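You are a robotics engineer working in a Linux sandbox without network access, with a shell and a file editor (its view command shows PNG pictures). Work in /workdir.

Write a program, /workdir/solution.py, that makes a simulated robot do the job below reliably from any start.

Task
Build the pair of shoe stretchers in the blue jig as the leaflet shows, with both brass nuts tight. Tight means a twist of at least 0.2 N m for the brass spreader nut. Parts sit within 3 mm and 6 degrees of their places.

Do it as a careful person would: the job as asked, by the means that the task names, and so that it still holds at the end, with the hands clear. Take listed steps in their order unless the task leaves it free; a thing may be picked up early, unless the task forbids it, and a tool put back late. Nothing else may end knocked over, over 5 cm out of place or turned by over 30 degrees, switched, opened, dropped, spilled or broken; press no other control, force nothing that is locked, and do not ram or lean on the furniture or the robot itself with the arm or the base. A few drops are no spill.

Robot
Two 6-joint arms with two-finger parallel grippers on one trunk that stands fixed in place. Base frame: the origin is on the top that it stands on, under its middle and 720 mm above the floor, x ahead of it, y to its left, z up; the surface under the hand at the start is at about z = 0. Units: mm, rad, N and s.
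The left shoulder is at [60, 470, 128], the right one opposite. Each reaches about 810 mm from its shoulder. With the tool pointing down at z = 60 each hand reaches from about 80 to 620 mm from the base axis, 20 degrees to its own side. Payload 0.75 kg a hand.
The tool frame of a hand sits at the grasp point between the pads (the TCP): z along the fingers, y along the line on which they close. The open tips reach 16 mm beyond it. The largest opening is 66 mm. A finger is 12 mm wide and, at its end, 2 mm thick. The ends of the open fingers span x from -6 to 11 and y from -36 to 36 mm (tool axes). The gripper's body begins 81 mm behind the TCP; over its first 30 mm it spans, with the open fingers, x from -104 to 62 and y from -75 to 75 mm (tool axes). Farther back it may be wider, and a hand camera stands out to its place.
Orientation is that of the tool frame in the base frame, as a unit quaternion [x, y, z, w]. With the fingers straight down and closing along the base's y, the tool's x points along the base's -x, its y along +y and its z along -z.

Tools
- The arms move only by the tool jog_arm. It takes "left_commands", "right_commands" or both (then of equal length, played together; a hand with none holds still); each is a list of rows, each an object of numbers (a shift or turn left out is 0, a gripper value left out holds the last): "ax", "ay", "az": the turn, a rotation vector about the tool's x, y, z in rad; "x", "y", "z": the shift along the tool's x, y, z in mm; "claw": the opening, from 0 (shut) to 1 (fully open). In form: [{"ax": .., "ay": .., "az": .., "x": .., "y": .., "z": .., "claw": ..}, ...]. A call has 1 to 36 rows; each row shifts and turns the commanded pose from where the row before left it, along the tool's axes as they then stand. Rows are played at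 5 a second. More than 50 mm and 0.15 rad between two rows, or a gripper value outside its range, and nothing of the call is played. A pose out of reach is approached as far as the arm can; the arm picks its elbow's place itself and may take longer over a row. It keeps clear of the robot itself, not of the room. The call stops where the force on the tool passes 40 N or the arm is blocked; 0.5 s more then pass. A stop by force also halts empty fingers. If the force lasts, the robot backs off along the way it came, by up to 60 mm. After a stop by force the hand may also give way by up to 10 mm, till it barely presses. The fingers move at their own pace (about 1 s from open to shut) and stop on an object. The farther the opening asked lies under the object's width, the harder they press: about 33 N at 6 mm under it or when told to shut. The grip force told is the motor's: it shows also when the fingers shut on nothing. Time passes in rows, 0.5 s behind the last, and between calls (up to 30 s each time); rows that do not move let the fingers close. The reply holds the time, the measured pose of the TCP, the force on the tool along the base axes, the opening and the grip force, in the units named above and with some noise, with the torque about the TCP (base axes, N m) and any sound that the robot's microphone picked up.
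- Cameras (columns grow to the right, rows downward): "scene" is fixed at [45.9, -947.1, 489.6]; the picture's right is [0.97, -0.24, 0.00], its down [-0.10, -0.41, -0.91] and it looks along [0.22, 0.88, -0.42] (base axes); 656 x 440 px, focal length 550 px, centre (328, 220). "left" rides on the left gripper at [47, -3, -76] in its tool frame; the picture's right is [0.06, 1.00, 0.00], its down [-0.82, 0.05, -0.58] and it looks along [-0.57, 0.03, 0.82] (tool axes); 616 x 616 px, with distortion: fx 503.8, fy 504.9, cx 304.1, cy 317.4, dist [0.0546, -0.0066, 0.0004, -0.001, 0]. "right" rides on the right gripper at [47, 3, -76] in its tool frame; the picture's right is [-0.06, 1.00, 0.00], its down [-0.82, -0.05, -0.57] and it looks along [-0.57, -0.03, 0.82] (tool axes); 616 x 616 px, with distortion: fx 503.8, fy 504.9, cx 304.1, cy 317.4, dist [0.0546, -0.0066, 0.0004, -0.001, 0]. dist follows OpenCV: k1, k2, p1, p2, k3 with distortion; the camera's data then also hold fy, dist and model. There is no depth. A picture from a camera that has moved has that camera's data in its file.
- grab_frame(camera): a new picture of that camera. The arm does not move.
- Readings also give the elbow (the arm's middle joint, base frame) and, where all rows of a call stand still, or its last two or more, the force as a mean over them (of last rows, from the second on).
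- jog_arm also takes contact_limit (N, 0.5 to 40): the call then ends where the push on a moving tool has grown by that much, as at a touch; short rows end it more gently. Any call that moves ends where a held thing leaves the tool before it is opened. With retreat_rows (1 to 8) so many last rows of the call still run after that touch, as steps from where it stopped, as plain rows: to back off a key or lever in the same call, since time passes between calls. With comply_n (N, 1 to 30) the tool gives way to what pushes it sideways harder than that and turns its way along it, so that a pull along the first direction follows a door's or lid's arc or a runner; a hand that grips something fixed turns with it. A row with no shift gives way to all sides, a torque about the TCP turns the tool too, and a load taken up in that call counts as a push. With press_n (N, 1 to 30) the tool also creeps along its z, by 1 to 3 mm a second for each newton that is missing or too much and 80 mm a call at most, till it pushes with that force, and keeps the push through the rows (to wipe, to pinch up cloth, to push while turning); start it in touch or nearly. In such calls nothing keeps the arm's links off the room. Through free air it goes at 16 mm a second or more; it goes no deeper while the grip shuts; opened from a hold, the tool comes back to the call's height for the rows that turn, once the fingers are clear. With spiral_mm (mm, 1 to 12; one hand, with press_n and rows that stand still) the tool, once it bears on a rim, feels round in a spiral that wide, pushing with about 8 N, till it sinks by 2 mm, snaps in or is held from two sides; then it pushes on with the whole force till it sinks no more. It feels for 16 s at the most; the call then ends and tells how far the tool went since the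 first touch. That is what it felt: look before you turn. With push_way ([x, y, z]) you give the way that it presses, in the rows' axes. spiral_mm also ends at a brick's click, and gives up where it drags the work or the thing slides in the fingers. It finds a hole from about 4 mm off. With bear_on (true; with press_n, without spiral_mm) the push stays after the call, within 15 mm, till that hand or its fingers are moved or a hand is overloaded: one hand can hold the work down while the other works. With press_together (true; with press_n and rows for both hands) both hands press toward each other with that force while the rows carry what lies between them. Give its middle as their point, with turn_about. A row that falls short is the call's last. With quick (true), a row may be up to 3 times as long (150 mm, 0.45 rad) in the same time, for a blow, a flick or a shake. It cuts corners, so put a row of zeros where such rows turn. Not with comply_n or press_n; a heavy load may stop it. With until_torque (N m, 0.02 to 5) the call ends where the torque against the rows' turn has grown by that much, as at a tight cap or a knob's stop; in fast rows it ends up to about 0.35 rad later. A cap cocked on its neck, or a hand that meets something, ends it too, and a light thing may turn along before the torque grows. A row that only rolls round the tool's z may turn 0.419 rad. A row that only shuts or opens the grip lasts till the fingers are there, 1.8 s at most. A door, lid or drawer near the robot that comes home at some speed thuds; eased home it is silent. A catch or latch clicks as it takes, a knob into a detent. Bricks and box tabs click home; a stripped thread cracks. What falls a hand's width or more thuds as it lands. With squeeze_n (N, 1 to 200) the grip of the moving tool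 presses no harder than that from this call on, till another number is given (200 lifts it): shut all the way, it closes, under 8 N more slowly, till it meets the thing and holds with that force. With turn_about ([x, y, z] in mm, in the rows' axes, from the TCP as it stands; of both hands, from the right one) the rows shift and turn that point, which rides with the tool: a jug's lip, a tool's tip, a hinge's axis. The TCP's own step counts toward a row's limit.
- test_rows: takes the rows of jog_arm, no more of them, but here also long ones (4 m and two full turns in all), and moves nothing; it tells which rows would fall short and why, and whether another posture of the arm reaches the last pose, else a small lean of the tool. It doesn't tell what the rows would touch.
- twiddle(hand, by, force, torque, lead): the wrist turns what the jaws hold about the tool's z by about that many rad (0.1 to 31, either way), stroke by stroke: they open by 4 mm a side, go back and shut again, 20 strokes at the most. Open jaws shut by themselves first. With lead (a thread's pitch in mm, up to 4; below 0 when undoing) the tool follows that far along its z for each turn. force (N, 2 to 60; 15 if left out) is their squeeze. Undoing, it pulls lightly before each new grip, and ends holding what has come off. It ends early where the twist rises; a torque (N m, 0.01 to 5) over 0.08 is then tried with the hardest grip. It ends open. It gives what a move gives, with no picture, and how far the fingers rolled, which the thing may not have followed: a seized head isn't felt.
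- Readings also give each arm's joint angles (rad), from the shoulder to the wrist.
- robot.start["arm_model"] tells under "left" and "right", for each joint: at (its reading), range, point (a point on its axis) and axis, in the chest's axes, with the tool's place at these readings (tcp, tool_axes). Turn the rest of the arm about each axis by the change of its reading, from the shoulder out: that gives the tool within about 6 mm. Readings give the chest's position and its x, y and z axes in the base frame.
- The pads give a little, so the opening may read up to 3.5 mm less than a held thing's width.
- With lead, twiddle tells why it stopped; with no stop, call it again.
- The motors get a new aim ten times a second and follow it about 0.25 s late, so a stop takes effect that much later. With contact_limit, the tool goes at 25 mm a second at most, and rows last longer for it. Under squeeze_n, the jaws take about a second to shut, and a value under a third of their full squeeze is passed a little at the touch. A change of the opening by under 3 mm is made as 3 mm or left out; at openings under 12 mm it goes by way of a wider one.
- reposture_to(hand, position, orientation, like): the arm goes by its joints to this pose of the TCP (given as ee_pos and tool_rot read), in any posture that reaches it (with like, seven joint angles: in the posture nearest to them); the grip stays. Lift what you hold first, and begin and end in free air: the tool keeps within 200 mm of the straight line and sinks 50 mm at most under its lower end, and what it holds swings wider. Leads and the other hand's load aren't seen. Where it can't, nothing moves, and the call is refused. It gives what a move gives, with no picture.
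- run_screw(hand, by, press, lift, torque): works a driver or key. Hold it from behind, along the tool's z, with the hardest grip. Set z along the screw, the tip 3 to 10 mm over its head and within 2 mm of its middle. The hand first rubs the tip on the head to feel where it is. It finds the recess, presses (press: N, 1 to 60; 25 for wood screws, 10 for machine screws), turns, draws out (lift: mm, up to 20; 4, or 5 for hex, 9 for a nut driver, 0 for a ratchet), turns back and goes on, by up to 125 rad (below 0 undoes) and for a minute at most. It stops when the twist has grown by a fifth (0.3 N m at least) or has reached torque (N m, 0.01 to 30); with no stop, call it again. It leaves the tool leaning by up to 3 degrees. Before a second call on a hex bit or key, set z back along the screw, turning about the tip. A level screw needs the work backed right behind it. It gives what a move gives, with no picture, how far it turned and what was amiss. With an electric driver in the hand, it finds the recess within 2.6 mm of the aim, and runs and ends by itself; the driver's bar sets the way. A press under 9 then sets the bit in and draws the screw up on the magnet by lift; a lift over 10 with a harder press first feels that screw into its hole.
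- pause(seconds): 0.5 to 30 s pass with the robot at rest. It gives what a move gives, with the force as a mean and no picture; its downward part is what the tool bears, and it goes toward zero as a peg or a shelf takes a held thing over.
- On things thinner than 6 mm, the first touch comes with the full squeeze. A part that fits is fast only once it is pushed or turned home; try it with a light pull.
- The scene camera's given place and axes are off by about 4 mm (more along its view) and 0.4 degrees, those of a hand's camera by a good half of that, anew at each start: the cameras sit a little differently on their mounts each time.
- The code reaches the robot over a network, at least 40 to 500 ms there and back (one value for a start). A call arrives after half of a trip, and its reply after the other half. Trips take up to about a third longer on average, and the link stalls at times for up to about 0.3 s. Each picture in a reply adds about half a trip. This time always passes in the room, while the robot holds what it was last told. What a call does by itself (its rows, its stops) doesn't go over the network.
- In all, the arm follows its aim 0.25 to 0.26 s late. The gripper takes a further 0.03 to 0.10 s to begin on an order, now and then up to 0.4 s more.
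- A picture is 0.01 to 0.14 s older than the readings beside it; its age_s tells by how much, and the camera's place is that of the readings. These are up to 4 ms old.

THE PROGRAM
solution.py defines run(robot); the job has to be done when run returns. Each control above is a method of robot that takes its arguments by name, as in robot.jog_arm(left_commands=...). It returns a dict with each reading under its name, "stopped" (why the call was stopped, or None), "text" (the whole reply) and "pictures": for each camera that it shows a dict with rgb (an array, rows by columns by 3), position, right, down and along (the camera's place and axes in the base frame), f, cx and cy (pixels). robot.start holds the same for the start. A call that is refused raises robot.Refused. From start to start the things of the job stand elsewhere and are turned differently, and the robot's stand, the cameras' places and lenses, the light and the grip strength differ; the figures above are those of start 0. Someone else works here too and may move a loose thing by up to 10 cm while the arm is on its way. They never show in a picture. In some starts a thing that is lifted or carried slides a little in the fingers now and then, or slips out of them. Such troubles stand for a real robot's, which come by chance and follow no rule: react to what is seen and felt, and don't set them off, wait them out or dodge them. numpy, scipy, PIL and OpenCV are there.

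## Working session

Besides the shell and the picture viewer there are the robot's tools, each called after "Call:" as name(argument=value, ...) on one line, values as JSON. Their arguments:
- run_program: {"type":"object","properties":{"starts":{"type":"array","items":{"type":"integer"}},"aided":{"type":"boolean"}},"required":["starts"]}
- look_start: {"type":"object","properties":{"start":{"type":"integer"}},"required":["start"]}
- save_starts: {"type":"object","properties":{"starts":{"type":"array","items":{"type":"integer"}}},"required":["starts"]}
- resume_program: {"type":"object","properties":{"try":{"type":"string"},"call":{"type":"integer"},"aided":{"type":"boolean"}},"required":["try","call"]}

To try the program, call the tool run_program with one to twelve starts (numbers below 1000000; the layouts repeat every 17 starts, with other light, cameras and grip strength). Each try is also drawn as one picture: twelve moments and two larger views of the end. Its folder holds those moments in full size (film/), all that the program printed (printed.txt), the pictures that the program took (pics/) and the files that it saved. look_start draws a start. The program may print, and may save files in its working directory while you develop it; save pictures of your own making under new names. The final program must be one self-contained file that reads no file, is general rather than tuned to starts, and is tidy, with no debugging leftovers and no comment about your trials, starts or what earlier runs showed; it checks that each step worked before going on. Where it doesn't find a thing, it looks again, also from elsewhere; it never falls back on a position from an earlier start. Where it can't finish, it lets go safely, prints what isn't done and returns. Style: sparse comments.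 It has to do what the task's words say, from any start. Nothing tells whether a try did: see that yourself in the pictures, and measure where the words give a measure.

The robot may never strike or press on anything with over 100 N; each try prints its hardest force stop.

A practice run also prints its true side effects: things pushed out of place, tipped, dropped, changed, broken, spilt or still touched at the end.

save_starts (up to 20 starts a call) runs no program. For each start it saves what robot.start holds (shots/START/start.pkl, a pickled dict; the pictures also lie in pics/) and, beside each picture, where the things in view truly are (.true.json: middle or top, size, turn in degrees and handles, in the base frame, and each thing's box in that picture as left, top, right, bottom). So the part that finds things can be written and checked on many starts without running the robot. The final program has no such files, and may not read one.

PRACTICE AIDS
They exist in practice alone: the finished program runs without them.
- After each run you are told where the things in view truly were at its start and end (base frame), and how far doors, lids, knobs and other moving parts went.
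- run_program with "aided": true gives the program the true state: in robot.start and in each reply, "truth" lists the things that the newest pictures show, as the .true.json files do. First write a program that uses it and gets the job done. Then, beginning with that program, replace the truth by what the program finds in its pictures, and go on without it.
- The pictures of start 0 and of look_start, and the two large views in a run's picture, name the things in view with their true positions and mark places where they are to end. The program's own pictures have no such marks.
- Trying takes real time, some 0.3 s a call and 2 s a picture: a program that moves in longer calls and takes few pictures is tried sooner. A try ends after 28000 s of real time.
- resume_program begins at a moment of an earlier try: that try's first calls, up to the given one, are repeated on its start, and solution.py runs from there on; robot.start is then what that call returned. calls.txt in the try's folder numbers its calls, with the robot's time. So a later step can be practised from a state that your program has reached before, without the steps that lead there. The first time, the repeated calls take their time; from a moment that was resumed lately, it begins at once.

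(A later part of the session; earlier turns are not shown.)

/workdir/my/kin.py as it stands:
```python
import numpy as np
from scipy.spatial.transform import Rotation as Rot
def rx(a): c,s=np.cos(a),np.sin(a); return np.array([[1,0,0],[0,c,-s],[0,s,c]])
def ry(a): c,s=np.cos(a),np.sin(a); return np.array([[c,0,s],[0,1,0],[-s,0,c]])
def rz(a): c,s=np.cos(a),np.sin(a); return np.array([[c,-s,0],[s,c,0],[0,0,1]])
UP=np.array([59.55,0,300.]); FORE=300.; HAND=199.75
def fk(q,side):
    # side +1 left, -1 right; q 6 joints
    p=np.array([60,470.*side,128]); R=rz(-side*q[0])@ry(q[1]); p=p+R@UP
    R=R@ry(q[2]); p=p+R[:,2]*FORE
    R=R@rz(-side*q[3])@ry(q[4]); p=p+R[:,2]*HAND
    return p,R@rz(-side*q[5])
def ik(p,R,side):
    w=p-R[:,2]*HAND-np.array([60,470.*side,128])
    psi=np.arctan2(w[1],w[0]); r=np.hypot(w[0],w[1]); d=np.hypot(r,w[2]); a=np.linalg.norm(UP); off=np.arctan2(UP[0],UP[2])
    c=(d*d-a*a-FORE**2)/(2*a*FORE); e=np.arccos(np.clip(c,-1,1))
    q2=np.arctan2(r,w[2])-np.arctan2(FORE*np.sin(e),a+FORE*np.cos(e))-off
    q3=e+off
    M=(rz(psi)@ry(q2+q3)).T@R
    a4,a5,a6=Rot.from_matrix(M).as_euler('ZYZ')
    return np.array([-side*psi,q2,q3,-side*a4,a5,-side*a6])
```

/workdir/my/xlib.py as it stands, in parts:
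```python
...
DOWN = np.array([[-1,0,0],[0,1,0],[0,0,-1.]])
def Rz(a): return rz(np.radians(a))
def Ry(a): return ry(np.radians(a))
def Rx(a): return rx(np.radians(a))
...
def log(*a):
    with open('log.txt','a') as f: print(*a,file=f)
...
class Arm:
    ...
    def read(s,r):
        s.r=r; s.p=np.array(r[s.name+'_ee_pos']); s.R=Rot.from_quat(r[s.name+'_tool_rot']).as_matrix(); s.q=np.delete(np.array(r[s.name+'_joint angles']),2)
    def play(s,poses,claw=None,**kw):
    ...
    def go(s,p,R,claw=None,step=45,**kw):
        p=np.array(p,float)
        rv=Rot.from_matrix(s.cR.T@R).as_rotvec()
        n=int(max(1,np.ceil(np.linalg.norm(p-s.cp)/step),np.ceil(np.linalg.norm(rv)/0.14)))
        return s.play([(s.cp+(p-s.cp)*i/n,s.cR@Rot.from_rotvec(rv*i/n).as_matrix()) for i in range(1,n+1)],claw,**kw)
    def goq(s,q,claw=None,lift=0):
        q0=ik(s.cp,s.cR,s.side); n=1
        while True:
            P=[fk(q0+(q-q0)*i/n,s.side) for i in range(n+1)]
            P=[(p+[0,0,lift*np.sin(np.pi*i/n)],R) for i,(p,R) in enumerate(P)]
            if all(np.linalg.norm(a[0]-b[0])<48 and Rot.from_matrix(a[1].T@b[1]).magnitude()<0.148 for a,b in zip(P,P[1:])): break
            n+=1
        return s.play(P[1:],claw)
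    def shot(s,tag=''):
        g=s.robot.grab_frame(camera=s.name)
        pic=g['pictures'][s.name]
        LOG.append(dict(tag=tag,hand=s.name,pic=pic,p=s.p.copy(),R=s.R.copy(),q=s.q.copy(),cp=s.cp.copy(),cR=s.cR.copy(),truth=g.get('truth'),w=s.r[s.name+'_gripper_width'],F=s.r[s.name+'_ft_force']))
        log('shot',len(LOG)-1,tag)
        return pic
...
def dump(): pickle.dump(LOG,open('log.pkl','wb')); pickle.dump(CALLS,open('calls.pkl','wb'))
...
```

View /workdir/start0/pics/000_scene.png

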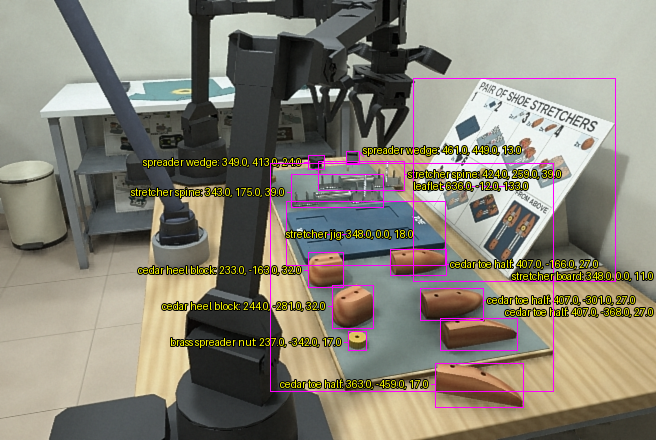

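```bash
cd /workdir; cat runs/007_start8/log.txt | cut -c1-900; cat my/shapefit.py my/cal4.py my/cal1.py; cat shots/0/pics/*scene*.true.json | head -c 3500
```

```text
left go [300. 300. 220.] err [-0.7 -1.5 -0.7] [-0.23  0.11  0.34] lag [-1.7  -1.14 -1.21 -5.    1.94 -4.7 ] None F [5.7, -4.9, 3.5] w 66.0 1.48 1.6
time: 3.0
left_ee_pos: [298.7, 299.1, 218.9]
left_tool_rot: [-0.002, 1.0, -0.002, -0.002]
left_ft_force: [4.5, -4.4, 2.9]
left_moment: [0.11, 0.04, 0.09]
left_gripper_width: 66.0
left_grasp_force: 0.1
left_joint angles: [0.618, -0.215, 0.0, 1.836, 0.005, 1.522, 0.621]
left_elbow: [55.0, 472.9, 434.0]
right_ee_pos: [375.0, -72.6, 90.7]
right_tool_rot: [-0.004, 1.0, -0.012, -0.009]
right_ft_force: [-7.5, -9.2, -0.9]
right_moment: [-0.03, 0.12, 0.09]
right_gripper_width: 66.0
right_grasp_force: 0.0
right_joint angles: [0.901, 0.595, 0.0, 1.152, 0.0, 1.424, 0.892]
right_elbow: [194.8, -299.1, 342.8]
chest position: [-0.1, -0.0, 128.0]
chest axes: [[1.0, 0.0, 0.0], [0.0, 1.0, 0.0], [0.0, 0.0, 1.0]]
right go [355.54 -71.51  71.23] err [  0.66  -3.49 -17.83] [-2.05  1.06  0.34] lag [  3.12 -37.43   4.5    6.47  -5.57   5.65] None F [8.3, 10.5, -2.0] w 66.0 0.9 5.6
right go [355.54 -71.51  71.23] err [ -0.44  -3.69 -18.03] [-1.93  1.06  0.23] lag [  3.12 -35.43  -0.5    4.47  -0.57   5.65] None F [8.1, 9.6, -1.7] w 66.0 1.68 6.9
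right go [355.54 -71.51  71.23] err [ -1.24  -1.79 -13.13] [-1.26  0.92 -0.01] lag [ -0.88 -25.43  -0.5   -0.53  -2.57   0.65] None F [2.9, 3.4, -1.4] w 66.0 2.91 11.0
right go [355.54 -71.51  71.23] err [ -1.44  -1.99 -13.13] [-1.37  1.04 -0.01] lag [ -0.88 -25.43  -0.5   -0.53  -2.57   0.65] None F [2.6, 3.7, -0.8] w 66.0 1.51 12.3
right go [351.   -48.53  86.31] err [ -1.5   -4.07 -10.61] [-0.88  0.81 -0.51] lag [  4.22  -7.81 -22.76  -4.93   9.46  -3.72] None F [-7.0, -10.4, -0.4] w 66.0 1.1 13.5
from vis0 import *
from scipy.spatial import cKDTree
def closest(E,tree,X):
    _,i=tree.query(X,k=min(12,len(E))); A=E[i,:3]; D=E[i,3:6]-A
    t=np.clip(((X[:,None]-A)*D).sum(2)/(D*D).sum(2),0,1); P=A+t[...,None]*D
    k=np.linalg.norm(P-X[:,None],axis=2).argmin(1); return P[np.arange(len(X)),k]
def fit_shape(build,par,free,obs,rngs,reg=3.0,step=4,others=None,verbose=True):
    """obs: list of dict(view, T (cam<-obj), W (6x6 prior), T0)"""
    for rng in rngs:
        sh=build(par); pert=[]
        for k in free:
            p=dict(par); p[k]+=0.01; E=build(p).E; pert.append((E,cKDTree((E[:,:3]+E[:,3:6])/2)))
        data=[]
        for o in obs:
            v=o['view']; X,uv,nr,sil,tag=sh.outline(o['T'],v,step)
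            if 'hide' in o:
                k=~o['hide'](o,X); X,uv,nr,sil,tag=X[k],uv[k],nr[k],sil[k],tag[k]
            if len(X)<5: data.append(None); continue
            off,w=find_edges(v,uv,nr,rng); J=jac(v,app(o['T'],X),nr)
            Jp=np.array([(((closest(E,t,X)-X)/0.01)@o['T'][:3,:3].T*J[:,:3]).sum(1) for E,t in pert]).T.reshape(len(X),len(free))
            data.append([J,Jp,off,w,np.zeros(6)])
        dp=np.zeros(len(free)); s=max(rng/2,0.6)
        for it in range(5):
            Hp=np.eye(len(free))/reg**2; gp=np.zeros(len(free)); back=[]
            for o,d in zip(obs,data):
                if d is None: back.append(None); continue
                J,Jp,r,w0,dx=d; w=w0/(1+((r-J@dx-Jp@dp)/s)**2)**2/s**2/4
                A=np.linalg.inv(J.T@(J*w[:,None])+o['W']); B=J.T@(Jp*w[:,None]); g=J.T@(w*r)-o['W']@log6(o['T']@inv(o['T0']))
                Hp+=Jp.T@(Jp*w[:,None])-B.T@A@B; gp+=Jp.T@(w*r)-B.T@A@g; back.append((A,B,g))
            dp=np.linalg.solve(Hp,gp) if len(free) else dp
            for d,b in zip(data,back):
                if d is not None: d[4]=b[0]@(b[2]-b[1]@dp)
            s=max(s*0.75,rng/8,0.6)
        res=[]
        for o,d in zip(obs,data):
            if d is not None:
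                o['T']=exp6(d[4])@o['T']; r=(d[2]-d[0]@d[4]-d[1]@dp)[d[3]>0]; res.append(r); o['inl']=(np.abs(r)<1).sum()/len(d[2])
                o['H']=d[0].T@(d[0]*(d[3]/(1+((d[2]-d[0]@d[4]-d[1]@dp)/0.6)**2)**2/0.36/4)[:,None])
            else: o['inl']=0; o['H']=np.zeros((6,6))
        for k,x in zip(free,dp): par[k]+=x
        res=np.concatenate(res)
    if verbose:
        sd=np.sqrt(np.diag(np.linalg.inv(Hp))) if len(free) else []
        print('med',np.median(np.abs(res)).round(3),'inl',(np.abs(res)<1).mean().round(3),' '.join(f'{k}={par[k]:.2f}({e:.2f})' for k,e in zip(free,sd)))
    return par
WC=np.diag(1/np.array([8,8,8,.07,.07,.07])**2)
def box(x0,x1,y0,y1): return np.array([[x0,y0],[x1,y0],[x1,y1],[x0,y1]],float)
def prism(xy,z0,z1): return np.vstack([at(xy,z0),at(xy,z1)])
def world(p):
    s=Shape().solid(prism(rrect(348,0,270,p['jw'],p['jr']),11,25),draw=False); s.loop(at(rrect(348,0,270,p['jw'],p['jr']),25),[0,0,1],1)
    for y in(-p['py'],p['py']):
        for a,b,w in((p['t0'],p['t1'],p['tw']),(p['h0'],p['h1'],p['hw'])):
            P=at(box(a,b,y-w/2,y+w/2),25)
            for k,n in enumerate(([0,1,0],[-1,0,0],[0,-1,0],[1,0,0])):
                n=np.array(n,float); s.edge(P[k],P[(k+1)%4],n,np.array([0,0,1.]),1,2)
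    s.loop(at(box(p['mx0'],p['mx1'],-p['my'],p['my']),p['mz']),[0,0,1],3)
    return s.done()
from cal3 import *
def torques(q,side):
    P,A=chain(q,side); p,R=fk(q,side)
    masses=[(0.8,P[1]+(P[2]-P[1])*0.7,1),(0.32,P[2]+(P[4]-P[2])*0.35,2),(0.45,P[2]+(P[4]-P[2])*0.85,3),(0.75,P[4]+R[:,2]*90,4),(0.1,p+R@[-60,0,-100],5)]
    t=np.zeros(6)
    for m,c,k in masses:
        for j in range(k+1): t[j]+=A[j]@np.cross((c-P[j])/1000,[0,0,-9.81*m])
    return t
def features(l,side,Tc,use):
    # twist (camera frame, T_true = Tc*exp(d)) per parameter
    q=ik(l['p'],l['R'],side); q=np.where(np.abs(q-l['q'])<0.05,q,l['q']); P,A=chain(q,side); Rc=Tc[:3,:3]; c=Tc[:3,3]
    J=np.array([np.r_[Rc.T@np.cross(a,c-p),Rc.T@a] for p,a in zip(P,A)]).T
    F={}; t=torques(q,side); lag=ik(l['cp'],l['cR'],side)-q
    for k in range(3): F[f'mp{k}']=(np.eye(6)[k],2.5); F[f'mr{k}']=(np.eye(6)[3+k]/1000,5)
    for j in range(6):
        F[f'o{j+1}']=(J[:,j]/1000,40)
        if 'g' in use and j>0: F[f'g{j+1}']=(J[:,j]*t[j]/1000,20)
        if 'b' in use and j>2: F[f'b{j+1}']=(J[:,j]*np.tanh(t[j]/0.03)/1000,20)
        if 'l' in use: F[f'l{j+1}']=(J[:,j]*np.tanh((lag[j]-l['mlag'][j])/0.004)/1000,20)
        if 's' in use: F[f's{j+1}']=(J[:,j]*np.sin(q[j])/1000,20); F[f'c{j+1}']=(J[:,j]*np.cos(q[j])/1000,20)
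        if 'k' in use: F[f'k{j+1}']=(J[:,j]*(q[j]-[.7,.2,1.3,0,1.6,0][j])/1000,20)
    if 'w' in use:
        for k in range(3):
            e=np.eye(3)[k]; F[f'wp{k}']=(np.r_[Rc.T@e,0,0,0],4)
            if k<2 and 'W' in use: F[f'wr{k}']=(np.r_[Rc.T@np.cross(e,c-P[0]),Rc.T@e]/1000,10)
    if 'd' in use:
        for k,(e,n) in enumerate(((P[2]-P[1],'Lu'),(P[4]-P[2],'Lf'),(P[5]-P[4],'Lh'))):
            F[n]=(np.r_[Rc.T@e/np.linalg.norm(e),0,0,0],2)
    if 'a' in use:
        for j in range(1,6):
            e=np.cross(A[j-1] if j!=2 else P[2]-P[1],A[j]); e/=np.linalg.norm(e)
            F[f'al{j+1}']=(np.r_[Rc.T@np.cross(e,c-P[j]),Rc.T@e]/1000,8); F[f'a{j+1}']=(np.r_[Rc.T@e,0,0,0],1.5); F[f'd{j+1}']=(np.r_[Rc.T@A[j],0,0,0],1.5)
    return F
def fit(O,side,use,show=False):
    ml=np.mean([ik(o['l']['cp'],o['l']['cR'],side)-o['l']['q'] for o in O],0)
    rows=[]
    for o in O:
        o['l']['mlag']=ml; Tc=inv(o['T0']); F=features(o['l'],side,Tc,use); Tt=inv(o['T'])
        C=np.linalg.inv(o['H']+1e-4*np.eye(6))*4+np.diag(np.array([.3,.3,.3,.001,.001,.001])**2)
        rows.append((np.array([f[0] for f in F.values()]).T,Tc,Tt,np.linalg.inv(C)))
    sd=np.array([f[1] for f in F.values()]); x=np.zeros(len(sd)); w=np.ones(len(O))
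    for it in range(10):
        H=np.diag(1/sd**2); g=-H@x; R=[]
        for (J,Tc,Tt,W),wi,o in zip(rows,w,O):
            r=log6(inv(Tc@exp6(J@x))@Tt); H=H+wi*J.T@W@J; g=g+wi*J.T@W@r; R.append(r); o['pred']=Tc@exp6(J@x)
        x=x+np.linalg.solve(H,g); m=np.array([r@a[3]@r for r,a in zip(R,rows)]); w=1/(1+m/(2*np.median([a for a,o in zip(m,O) if o["H"].any()])))
    R=np.array(R); e=np.sqrt(np.diag(np.linalg.inv(H)))
    if show: print('     ',' '.join(f'{k}={v:.1f}' for k,v,s in zip(F,x,e) if abs(v)>2.5*s))
    return np.median(m),np.median(np.abs(R),0)*[1,1,1,1000,1000,1000]*1.48
if __name__=='__main__':
  for use in sys.argv[1:]:
    print('==',use)
    for s in (3,5,7):
      for hand,side in(('left',1),('right',-1)):
        O=[o for o in obs if o['key'][0]==s and o['l']['hand']==hand and o['inl']>0.7]
        m,r=fit(O,side,use,'!' in use); print(s,hand,len(O),round(m,1),r)
from vis0 import *
jig=Shape().solid(np.vstack([at(rrect(348,0,270,210,10),z) for z in(11,25)])).done()
def fitcam(v,Tc,shapes,rngs,blue=None,sil_only=False):
    T0=Tc.copy()
    for rng in rngs:
        Tw=inv(Tc); Js=[];rs=[];ws=[]
        for sh in shapes:
            X,uv,nr,sil,tag=sh.outline(Tw,v)
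            if sil_only: X,uv,nr=X[sil],uv[sil],nr[sil]
            if not len(X): continue
            off,w=find_edges(v,uv,nr,rng,blue,blue is not None)
            Js.append(jac(v,app(Tw,X),nr)); rs.append(off); ws.append(w)
        J=np.vstack(Js); r=np.concatenate(rs); w0=np.concatenate(ws)
        W=np.diag(1/np.array([8,8,8,.07,.07,.07])**2); e=log6(Tw@T0); d=np.zeros(6); s=max(rng/2,0.6)
        for it in range(6):
            w=w0/(1+((r-J@d)/s)**2)**2/s**2/4; H=J.T@(J*w[:,None])
            d=np.linalg.solve(H+W,J.T@(w*r)-W@e); s=max(s*0.75,rng/8,0.6)
        Tc=inv(exp6(d)@Tw)
    res=r-J@d
    return Tc,H,(np.abs(res)<1)[w0>0].mean(),np.median(np.abs(res[w0>0])),len(r)
def blueness(v):
    im=v.im+8; return cv2.GaussianBlur(np.clip((np.log(im[...,2])-np.log(im[...,0])-0.25)/0.2,0,1)*100,(0,0),1)
if __name__=='__main__':
    out={}; ims=[]
    for s in (3,5,7):
        L=pickle.load(open(f'/workdir/runs/006_start{s}/log.pkl','rb'))
        for i,l in enumerate(L):
            if l['tag']!='jig': continue
            v=View(l['pic'])
            Tc,*_=fitcam(v,v.T,[jig],[70,50,30,20,10,6],blueness(v),True)
            Tc,H,inl,med,n=fitcam(v,Tc,[jig],[5,3,2.5])
            out[s,i]=(Tc,H,inl,med,n)
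            if i%8==0 and s==3: ims.append(draw(v,[(jig,inv(Tc))])); print(s,i,log6(inv(v.T)@Tc)*[1,1,1,57.3,57.3,57.3],round(inl,2),round(med,2),n)
    pickle.dump(out,open('/workdir/my/cams1.pkl','wb'))
    print(np.sort([o[2] for o in out.values()])[::8])
    acc=0;cnt=0
    for s in (3,5,7):
        L=pickle.load(open(f'/workdir/runs/006_start{s}/log.pkl','rb'))
        for (ss,i),o in out.items():
            if ss==s and o[2]>0.75:
                im,ok=rectify(View(L[i]['pic']),o[0],188,508,-130,130,25,0.25); acc=acc+im*ok[...,None].astype(float); cnt=cnt+ok
    m=(acc/np.maximum(cnt,1)[...,None]); cv2.imwrite('/workdir/my/b.png',m[:,:,::-1].astype(np.uint8)); np.save('/workdir/my/jigmean.npy',m)
    grid(ims[:6],3,'/workdir/my/a.png')
{"time_s": 0.0, "things": [{"name": "stretcher spine", "centre": [343.0, 175.0, 39.0], "size": [60.0, 206.0, 57.0], "yaw": -90.0, "tilt": 0, "foot_top_z": [11.0, 68.0], "box": [291, 174, 383, 207]}, {"name": "cedar toe half", "centre": [363.0, -459.0, 17.0], "size": [33.0, 105.0, 33.0], "yaw": -119.0, "tilt": 0, "foot_top_z": [0.0, 33.0], "box": [435, 363, 523, 407]}, {"name": "cedar toe half", "centre": [407.0, -166.0, 27.0], "size": [33.0, 105.0, 33.0], "yaw": -90.0, "tilt": 0, "foot_top_z": [11.0, 44.0], "box": [390, 249, 446, 275]}, {"name": "cedar heel block", "centre": [233.0, -163.0, 32.0], "size": [46.0, 55.0, 42.0], "yaw": -89.0, "tilt": 0, "foot_top_z": [11.0, 53.0], "box": [308, 252, 343, 287]}, {"name": "spreader wedge", "centre": [461.0, 449.0, 13.0], "size": [40.0, 30.0, 27.0], "yaw": 66.0, "tilt": 53, "foot_top_z": [-11.0, 37.0], "box": [346, 151, 359, 164]}, {"name": "stretcher spine", "centre": [424.0, 259.0, 39.0], "size": [60.0, 206.0, 57.0], "yaw": -93.0, "tilt": 0, "foot_top_z": [11.0, 68.0], "box": [318, 161, 404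, 190]}, {"name": "cedar toe half", "centre": [407.0, -368.0, 27.0], "size": [33.0, 105.0, 33.0], "yaw": -90.0, "tilt": 0, "foot_top_z": [11.0, 44.0], "box": [440, 318, 517, 350]}, {"name": "cedar toe half", "centre": [407.0, -301.0, 27.0], "size": [33.0, 105.0, 33.0], "yaw": -90.0, "tilt": 0, "foot_top_z": [11.0, 44.0], "box": [420, 288, 483, 320]}, {"name": "cedar heel block", "centre": [244.0, -281.0, 32.0], "size": [46.0, 55.0, 42.0], "yaw": -65.0, "tilt": 0, "foot_top_z": [11.0, 53.0], "box": [332, 285, 373, 328]}, {"name": "spreader wedge", "centre": [349.0, 413.0, 24.0], "size": [40.0, 30.0, 27.0], "yaw": 116.0, "tilt": 0, "foot_top_z": [11.0, 38.0], "box": [308, 155, 324, 169]}, {"name": "brass spreader nut", "centre": [237.0, -342.0, 17.0], "size": [26.0, 25.0, 12.0], "yaw": 92.0, "tilt": 0, "foot_top_z": [11.0, 23.0], "box": [348, 331, 366, 350]}, {"name": "stretcher jig", "centre": [348.0, 0.0, 18.0], "size": [210.0, 270.0, 14.0], "yaw": -90.0, "tilt": 0, "foot_top_z": [11.0, 25.0], "box": [286, 201, 445, 265]}, {"name": "stretcher board", "centre": [348.0, 0.0, 11.0], "size": [840.0, 300.0, 22.0], "yaw": -90.0, "tilt": 0, "foot_top_z": [0.0, 23.0], "box": [270, 163, 553, 391]}, {"name": "leaflet", "centre": [636.0, -12.0, 133.0], "size": [420.0, 193.0, 265.0], "yaw": -89.0, "tilt": 0, "foot_top_z": [0.0, 265.0], "box": [413, 78, 615, 281]}]}
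```

```bash
cd /workdir/my; cat cal3.py | head -20; cat > fric2.py <<'EOF'
from xlib import *
import glob
def chain(q,side):
    P=[];A=[]; p=np.array([60,470.*side,128]); R=np.eye(3)
    P.append(p);A.append(-side*R[:,2]); R=rz(-side*q[0]); P.append(p);A.append(R[:,1]); R=R@ry(q[1]); p=p+R@UP
    P.append(p);A.append(R[:,1]); R=R@ry(q[2]); p=p+R[:,2]*FORE
    P.append(p);A.append(-side*R[:,2]); R=R@rz(-side*q[3]); P.append(p);A.append(R[:,1]); R=R@ry(q[4]); p=p+R[:,2]*HAND
    P.append(p);A.append(-side*R[:,2]); return np.array(P),np.array(A)
if __name__=='__main__':
  for d in sorted(glob.glob('/workdir/runs/00[56]*/calls.pkl')):
    C=pickle.load(open(d,'rb'))
    for hand,side in(('left',1),('right',-1)):
        X=[];Y=[];Q=[]
        for n,cp,cR,r in C:
            if n!=hand or r['stopped']: continue
            q=np.delete(r[n+'_joint angles'],2); P,A=chain(q,side); p=P[5]
            F=np.array(r[n+'_ft_force']); M=np.array(r[n+'_moment'])
            tau=np.array([a@(np.cross((p-o)/1000,F)+M) for o,a in zip(P,A)])
            lag=(ik(cp,cR,side)-q)*1000
            if np.abs(lag).max()<45: X.append(tau);Y.append(lag);Q.append(q)
        X=np.array(X);Y=np.array(Y)
        if len(X)<15: continue
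        out=[]
        for j in range(6):
            B=np.c_[X[:,j],np.ones(len(X))]; k=np.linalg.lstsq(B,Y[:,j],rcond=None)[0]; res=Y[:,j]-B@k
            out.append(f'j{j+1} k={k[0]:6.1f} b={k[1]:5.1f} sd={res.std():4.1f}/{Y[:,j].std():4.1f}')
        print(d[14:24],hand[0],len(X),' | '.join(out))
EOF
python fric2.py
```

```text
from vis0 import *
from kin import *
obs=pickle.load(open('cams2.pkl','rb'))
def chain(q,side):
    P=[];A=[]
    p=np.array([60,470.*side,128]); P.append(p);A.append(np.array([0,0,-side])); R=rz(-side*q[0])
    P.append(p);A.append(R[:,1]); R=R@ry(q[1]); p=p+R@UP
    P.append(p);A.append(R[:,1]); R=R@ry(q[2]); p=p+R[:,2]*FORE
    P.append(p);A.append(-side*R[:,2]); R=R@rz(-side*q[3])
    P.append(p);A.append(R[:,1]); R=R@ry(q[4]); p=p+R[:,2]*HAND
    P.append(p);A.append(-side*R[:,2])
    return np.array(P),np.array(A,float)
if __name__=='__main__':
  W=np.full((1200,1800,3),255,np.uint8)
  for si,s in enumerate((3,5,7)):
    for hi,hand in enumerate(('left','right')):
        side=1-2*hi; O=[o for o in obs if o['key'][0]==s and o['l']['hand']==hand and o['inl']>0.6]
        M=[inv(T_(o['l']['R'],o['l']['p']))@inv(o['T0']) for o in O]
        print(s,hand,len(O),np.mean([log6(m) for m in M],0).round(4).tolist(),np.std([log6(m) for m in M],0))
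        Mm=exp6(np.mean([log6(m) for m in M],0)); D=[];Q=[]
006_start3 l 61 j1 k=  -1.2 b=  2.5 sd= 5.0/ 5.1 | j2 k=   2.2 b= -2.0 sd=11.8/12.0 | j3 k=  -2.8 b= -0.0 sd= 6.4/10.2 | j4 k=   0.0 b= -6.2 sd= 9.3/ 9.3 | j5 k=   0.7 b= -1.9 sd= 5.0/ 5.2 | j6 k= -63.2 b=  4.6 sd= 6.4/ 9.4
006_start3 r 50 j1 k=  -0.5 b= -2.7 sd= 5.5/ 5.5 | j2 k=  -0.0 b= -3.0 sd=10.7/10.7 | j3 k=  -2.3 b=  2.7 sd=10.1/12.1 | j4 k=  -7.7 b=  6.5 sd= 6.4/ 6.6 | j5 k=   0.2 b= -2.1 sd=10.6/10.6 | j6 k= -54.4 b= -4.4 sd= 7.4/ 9.7
006_start5 l 53 j1 k=  -0.6 b=  0.8 sd= 4.8/ 4.8 | j2 k=   3.8 b=  0.5 sd=10.8/11.5 | j3 k=  -2.7 b= -5.4 sd= 7.3/10.8 | j4 k=  -8.5 b= -3.8 sd=11.2/11.4 | j5 k=   0.8 b=  1.5 sd= 5.6/ 5.8 | j6 k= -54.2 b=  2.7 sd= 6.9/ 9.0
006_start5 r 53 j1 k=  -0.6 b=  0.7 sd= 4.0/ 4.0 | j2 k=  -0.3 b= -0.6 sd=11.6/11.6 | j3 k=  -3.3 b=  1.1 sd= 5.1/ 9.8 | j4 k=  -3.2 b= -2.0 sd= 8.9/ 8.9 | j5 k=   1.6 b= -4.4 sd= 4.3/ 5.1 | j6 k= -65.1 b=  2.6 sd= 6.3/10.1
006_start7 l 60 j1 k=  -1.6 b=  0.6 sd= 4.8/ 4.9 | j2 k=   2.6 b= -1.9 sd=10.8/11.2 | j3 k=  -2.7 b=  0.1 sd= 6.8/10.3 | j4 k=  -2.1 b= -3.1 sd=11.3/11.3 | j5 k=   0.6 b= -1.4 sd= 5.3/ 5.4 | j6 k= -56.9 b=  2.2 sd= 7.1/ 9.5
006_start7 r 44 j1 k=  -0.6 b= -1.8 sd= 4.4/ 4.4 | j2 k=   1.1 b= -2.9 sd=10.8/10.9 | j3 k=  -2.7 b=  1.8 sd= 9.0/12.2 | j4 k=  -1.3 b=  1.7 sd= 6.6/ 6.6 | j5 k=   0.5 b= -4.3 sd= 5.7/ 5.8 | j6 k= -62.7 b= -0.8 sd= 6.2/ 8.3
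```

```bash
cd /workdir; cat > solution.py <<'EOF'
import sys; sys.path.insert(0,'/workdir/my')
from xlib import *
def run(robot):
    L=Arm(robot,'left'); A=Arm(robot,'right'); n=int(os.getcwd().split('start')[-1]); rng=np.random.default_rng(n)
    L.go([300,300,220],DOWN)
    rec=[]
    def note(tag,want=None): rec.append((tag,A.cp.copy(),A.cR.copy(),A.p.copy(),A.R.copy(),A.q.copy(),A.r['right_ft_force'],A.r['right_moment'],A.r['time']))
    band=np.array([6,15,12,6,3,10])*1e-3
    def joints(qs): A.play([fk(q,-1) for q in qs])
    def target(): return ik(np.array([rng.uniform(260,410),rng.uniform(-85,-35),rng.uniform(80,110)]),Rz(rng.uniform(-5,5))@Ry(rng.uniform(-3,3))@Rx(rng.uniform(-3,3))@DOWN,-1)
    try:
      if n%4==0:
        q=ik(np.array([380,-70,130.]),DOWN,-1); A.goq(q); note('start')
        for sg in (1,-1,-1,1,1,-1):
            for k in range(14):
                q=q+sg*band*[1,1,-1,1,1,1]*0.25; joints([q]); note('ramp')
        for k in range(4): joints([q]*3); note('rest')
      if n%4==1:
        for k in range(8):
            q=target(); A.goq(q); note('plain')
            joints([q]*3); note('plain+')
            joints([q+band*[1,1,-1,1,1,1]*a for a in (1.8,1.8,-1.6,-1.6,1.4,1.4,-1.2,-1.2,1.1,1.1,-1,-1,.9,.9,-.8,-.8,.7,.7,-.5,-.5,0)]); note('dither2')
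            joints([q]*3); note('dither2+')
            q=target(); A.goq(q); note('plain')
            joints([q+band*[1,1,-1,1,1,1]*a for a in (2.2,-2,1.8,-1.6,1.4,-1.2,1.1,-1,.9,-.8,.6,0)]); note('dither1')
            joints([q]*3); note('dither1+')
      if n%4==2:
        for k in range(3):
            p=np.array([rng.uniform(260,410),-60,140.]); A.go(p,DOWN); note('top')
            for i in range(8):
                p=p-[0,0,8]; A.go(p,DOWN,step=(2,4,8)[k]); note('desc')
            for i in range(8):
                p=p+[0,0,8]; A.go(p,DOWN,step=(2,4,8)[k]); note('asc')
      if n%4==3:
        A.go([330,-55,70],DOWN,claw=0); A.go([330,-55,70],DOWN,claw=0); A.shot('shut'); note('above')
        def raw(tag,rows,**kw):
            r=robot.jog_arm(right_commands=rows,**kw); A.read(r); log(tag,[l for l in r['text'].split('\n') if not l.startswith(('left','chest','right_joint','right_elbow','right_tool'))]); note(tag)
        raw('touch',[dict(z=3)]*16,contact_limit=4)
        raw('still',[dict(z=0)]*3)
        A.shot('touch')
        raw('press',[dict(z=0)]*8,press_n=10)
        raw('still',[dict(z=0)]*3)
        A.shot('press')
        raw('up',[dict(z=-10)]*4)
        raw('touch10',[dict(z=3)]*20,contact_limit=10)
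        raw('still',[dict(z=0)]*3)
        raw('up',[dict(z=-10)]*2)
        raw('pressair',[dict(z=0)]*12,press_n=6)
        raw('still',[dict(z=0)]*3)
        raw('spiral',[dict(z=0)]*4,press_n=10,spiral_mm=4)
        raw('still',[dict(z=0)]*3)
        raw('up',[dict(z=-10)]*10)
        for c in (0.25,0.5,0.75,1):
            raw('claw',[dict(claw=c)]); A.shot('claw')
        r=robot.twiddle(hand='right',by=6.0,lead=1); A.read(r); log(r['text']); note('twiddle')
    finally:
        pickle.dump(rec,open('rec.pkl','wb')); dump()
EOF
```

```text
(no output)
```

Call:
run_program(starts=[0,1,2,3])

```text
start 0: the program ran to its end; ended at 90 s after 90 calls; force stops 0; side effects: none; picture: runs/008_start0/film.png
truly, at the start (base frame, mm): stretcher spine middle [343.0, 175.0, 39.0], turned -90.0 degrees; cedar toe half middle [363.0, -459.0, 17.0], turned -119.0 degrees; cedar toe half middle [407.0, -166.0, 27.0], turned -90.0 degrees; cedar heel block middle [233.0, -163.0, 32.0], turned -89.0 degrees; spreader wedge middle [461.0, 449.0, 13.0], turned 66.0 degrees; stretcher spine middle [424.0, 259.0, 39.0], turned -93.0 degrees; cedar toe half middle [407.0, -368.0, 27.0], turned -90.0 degrees; cedar toe half middle [407.0, -301.0, 27.0], turned -90.0 degrees; cedar heel block middle [244.0, -281.0, 32.0], turned -65.0 degrees; spreader wedge middle [349.0, 413.0, 24.0], turned 116.0 degrees; brass spreader nut middle [237.0, -342.0, 17.0], turned 92.0 degrees; stretcher jig middle [348.0, 0.0, 18.0], turned -90.0 degrees; stretcher board middle [348.0, 0.0, 11.0], turned -90.0 degrees; leaflet middle [636.0, -12.0, 133.0], turned -89.0 degrees
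truly, at the end (base frame, mm): stretcher spine middle [343.0, 175.0, 39.0], turned -90.0 degrees; cedar toe half middle [363.0, -459.0, 17.0], turned -119.0 degrees; cedar toe half middle [407.0, -166.0, 27.0], turned -90.0 degrees; cedar heel block middle [233.0, -163.0, 32.0], turned -89.0 degrees; spreader wedge middle [461.0, 449.0, 13.0], turned 66.0 degrees; stretcher spine middle [424.0, 259.0, 39.0], turned -93.0 degrees; cedar toe half middle [407.0, -368.0, 27.0], turned -90.0 degrees; cedar toe half middle [407.0, -301.0, 27.0], turned -90.0 degrees; cedar heel block middle [244.0, -281.0, 32.0], turned -65.0 degrees; spreader wedge middle [349.0, 413.0, 24.0], turned 116.0 degrees; brass spreader nut middle [237.0, -342.0, 17.0], turned 92.0 degrees; stretcher jig middle [348.0, 0.0, 18.0], turned -90.0 degrees; stretcher board middle [348.0, 0.0, 11.0], turned -90.0 degrees; leaflet middle [636.0, -12.0, 133.0], turned -89.0 degrees

start 1: the program ran to its end; ended at 115 s after 57 calls; force stops 0; side effects: none; picture: runs/008_start1/film.png
truly, at the start (base frame, mm): stretcher spine middle [343.0, 175.0, 39.0], turned -90.0 degrees; cedar toe half middle [407.0, -233.0, 27.0], turned -90.0 degrees; cedar toe half middle [407.0, -166.0, 27.0], turned -90.0 degrees; cedar heel block middle [185.0, -264.0, 28.0], turned 166.0 degrees; spreader wedge middle [314.0, 379.0, 24.0], turned -40.0 degrees; stretcher spine middle [343.0, 270.0, 39.0], turned -90.0 degrees; cedar toe half middle [386.0, -463.0, 17.0], turned 95.0 degrees; cedar toe half middle [407.0, -301.0, 27.0], turned -90.0 degrees; cedar heel block middle [290.0, -202.0, 32.0], turned 19.0 degrees; spreader wedge middle [494.0, 231.0, 24.0], turned 175.0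 degrees; brass spreader nut middle [218.0, 417.0, 17.0], turned -35.0 degrees; brass spreader nut middle [203.0, -394.0, 17.0], turned -147.0 degrees; stretcher jig middle [348.0, 0.0, 18.0], turned -90.0 degrees; stretcher board middle [348.0, 0.0, 11.0], turned -90.0 degrees; leaflet middle [625.0, -32.0, 133.0], turned -91.0 degrees
truly, at the end (base frame, mm): stretcher spine middle [343.0, 175.0, 39.0], turned -90.0 degrees; cedar toe half middle [407.0, -233.0, 27.0], turned -90.0 degrees; cedar toe half middle [407.0, -166.0, 27.0], turned -90.0 degrees; cedar heel block middle [185.0, -264.0, 28.0], turned 166.0 degrees; spreader wedge middle [314.0, 379.0, 24.0], turned -40.0 degrees; stretcher spine middle [343.0, 270.0, 39.0], turned -90.0 degrees; cedar toe half middle [386.0, -463.0, 17.0], turned 95.0 degrees; cedar toe half middle [407.0, -301.0, 27.0], turned -90.0 degrees; cedar heel block middle [290.0, -202.0, 32.0], turned 19.0 degrees; spreader wedge middle [494.0, 231.0, 24.0], turned 175.0 degrees; brass spreader nut middle [218.0, 417.0, 17.0], turned -35.0 degrees; brass spreader nut middle [203.0, -394.0, 17.0], turned -147.0 degrees; stretcher jig middle [348.0, 0.0, 18.0], turned -90.0 degrees; stretcher board middle [348.0, 0.0, 11.0], turned -90.0 degrees; leaflet middle [625.0, -32.0, 133.0], turned -91.0 degrees

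start 2: the program ran to its end; ended at 55 s after 52 calls; force stops 0; side effects: none; picture: runs/008_start2/film.png
truly, at the start (base frame, mm): stretcher spine middle [343.0, 175.0, 39.0], turned -90.0 degrees; cedar toe half middle [407.0, -233.0, 27.0], turned -90.0 degrees; cedar toe half middle [407.0, -166.0, 27.0], turned -90.0 degrees; cedar heel block middle [209.0, -397.0, 32.0], turned -81.0 degrees; spreader wedge middle [392.0, 360.0, 24.0], turned 21.0 degrees; stretcher spine middle [343.0, 270.0, 39.0], turned -90.0 degrees; cedar toe half middle [407.0, -368.0, 27.0], turned -90.0 degrees; cedar toe half middle [373.0, -468.0, 17.0], turned -80.0 degrees; cedar heel block middle [208.0, -183.0, 32.0], turned 83.0 degrees; spreader wedge middle [509.0, 349.0, 14.0], turned 6.0 degrees; brass spreader nut middle [204.0, 236.0, 17.0], turned -39.0 degrees; brass spreader nut middle [250.0, -238.0, 17.0], turned -157.0 degrees; stretcher jig middle [348.0, 0.0, 18.0], turned -90.0 degrees; stretcher board middle [348.0, 0.0, 11.0], turned -90.0 degrees; leaflet middle [624.0, 28.0, 133.0], turned -93.0 degrees
truly, at the end (base frame, mm): stretcher spine middle [343.0, 175.0, 39.0], turned -90.0 degrees; cedar toe half middle [407.0, -233.0, 27.0], turned -90.0 degrees; cedar toe half middle [407.0, -166.0, 27.0], turned -90.0 degrees; cedar heel block middle [209.0, -397.0, 32.0], turned -81.0 degrees; spreader wedge middle [392.0, 360.0, 24.0], turned 21.0 degrees; stretcher spine middle [343.0, 270.0, 39.0], turned -90.0 degrees; cedar toe half middle [407.0, -368.0, 27.0], turned -90.0 degrees; cedar toe half middle [373.0, -468.0, 17.0], turned -80.0 degrees; cedar heel block middle [208.0, -183.0, 32.0], turned 83.0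 degrees; spreader wedge middle [509.0, 349.0, 14.0], turned 6.0 degrees; brass spreader nut middle [204.0, 236.0, 17.0], turned -39.0 degrees; brass spreader nut middle [250.0, -238.0, 17.0], turned -157.0 degrees; stretcher jig middle [348.0, 0.0, 18.0], turned -90.0 degrees; stretcher board middle [348.0, 0.0, 11.0], turned -90.0 degrees; leaflet middle [624.0, 28.0, 133.0], turned -93.0 degrees

start 3: the program ran to its end; ended at 55 s after 28 calls; force stops 0; side effects: none; picture: runs/008_start3/film.png
truly, at the start (base frame, mm): stretcher spine middle [343.0, 175.0, 39.0], turned -90.0 degrees; cedar toe half middle [407.0, -233.0, 27.0], turned -90.0 degrees; cedar toe half middle [407.0, -166.0, 27.0], turned -90.0 degrees; cedar heel block middle [283.0, -435.0, 27.0], turned 59.0 degrees; spreader wedge middle [492.0, 321.0, 24.0], turned 127.0 degrees; stretcher spine middle [343.0, 270.0, 39.0], turned -90.0 degrees; cedar toe half middle [407.0, -368.0, 27.0], turned -90.0 degrees; cedar toe half middle [407.0, -301.0, 27.0], turned -90.0 degrees; cedar heel block middle [237.0, -197.0, 32.0], turned 165.0 degrees; spreader wedge middle [337.0, 394.0, 24.0], turned -135.0 degrees; brass spreader nut middle [268.0, 330.0, 17.0], turned -90.0 degrees; brass spreader nut middle [152.0, -24.0, 6.0], turned -71.0 degrees; stretcher jig middle [348.0, 0.0, 18.0], turned -90.0 degrees; stretcher board middle [348.0, 0.0, 11.0], turned -90.0 degrees; leaflet middle [636.0, -34.0, 133.0], turned -91.0 degrees
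truly, at the end (base frame, mm): stretcher spine middle [343.0, 175.0, 39.0], turned -90.0 degrees; cedar toe half middle [408.0, -233.0, 27.0], turned -90.0 degrees; cedar toe half middle [408.0, -166.0, 27.0], turned -90.0 degrees; cedar heel block middle [283.0, -435.0, 27.0], turned 59.0 degrees; spreader wedge middle [492.0, 321.0, 24.0], turned 127.0 degrees; stretcher spine middle [343.0, 270.0, 39.0], turned -90.0 degrees; cedar toe half middle [408.0, -368.0, 27.0], turned -90.0 degrees; cedar toe half middle [408.0, -301.0, 27.0], turned -90.0 degrees; cedar heel block middle [237.0, -196.0, 32.0], turned 165.0 degrees; spreader wedge middle [337.0, 394.0, 24.0], turned -135.0 degrees; brass spreader nut middle [152.0, -24.0, 6.0], turned -71.0 degrees; stretcher jig middle [348.0, 0.0, 18.0], turned -90.0 degrees; stretcher board middle [348.0, 0.0, 11.0], turned -90.0 degrees; leaflet middle [636.0, -34.0, 133.0], turned -91.0 degrees
```

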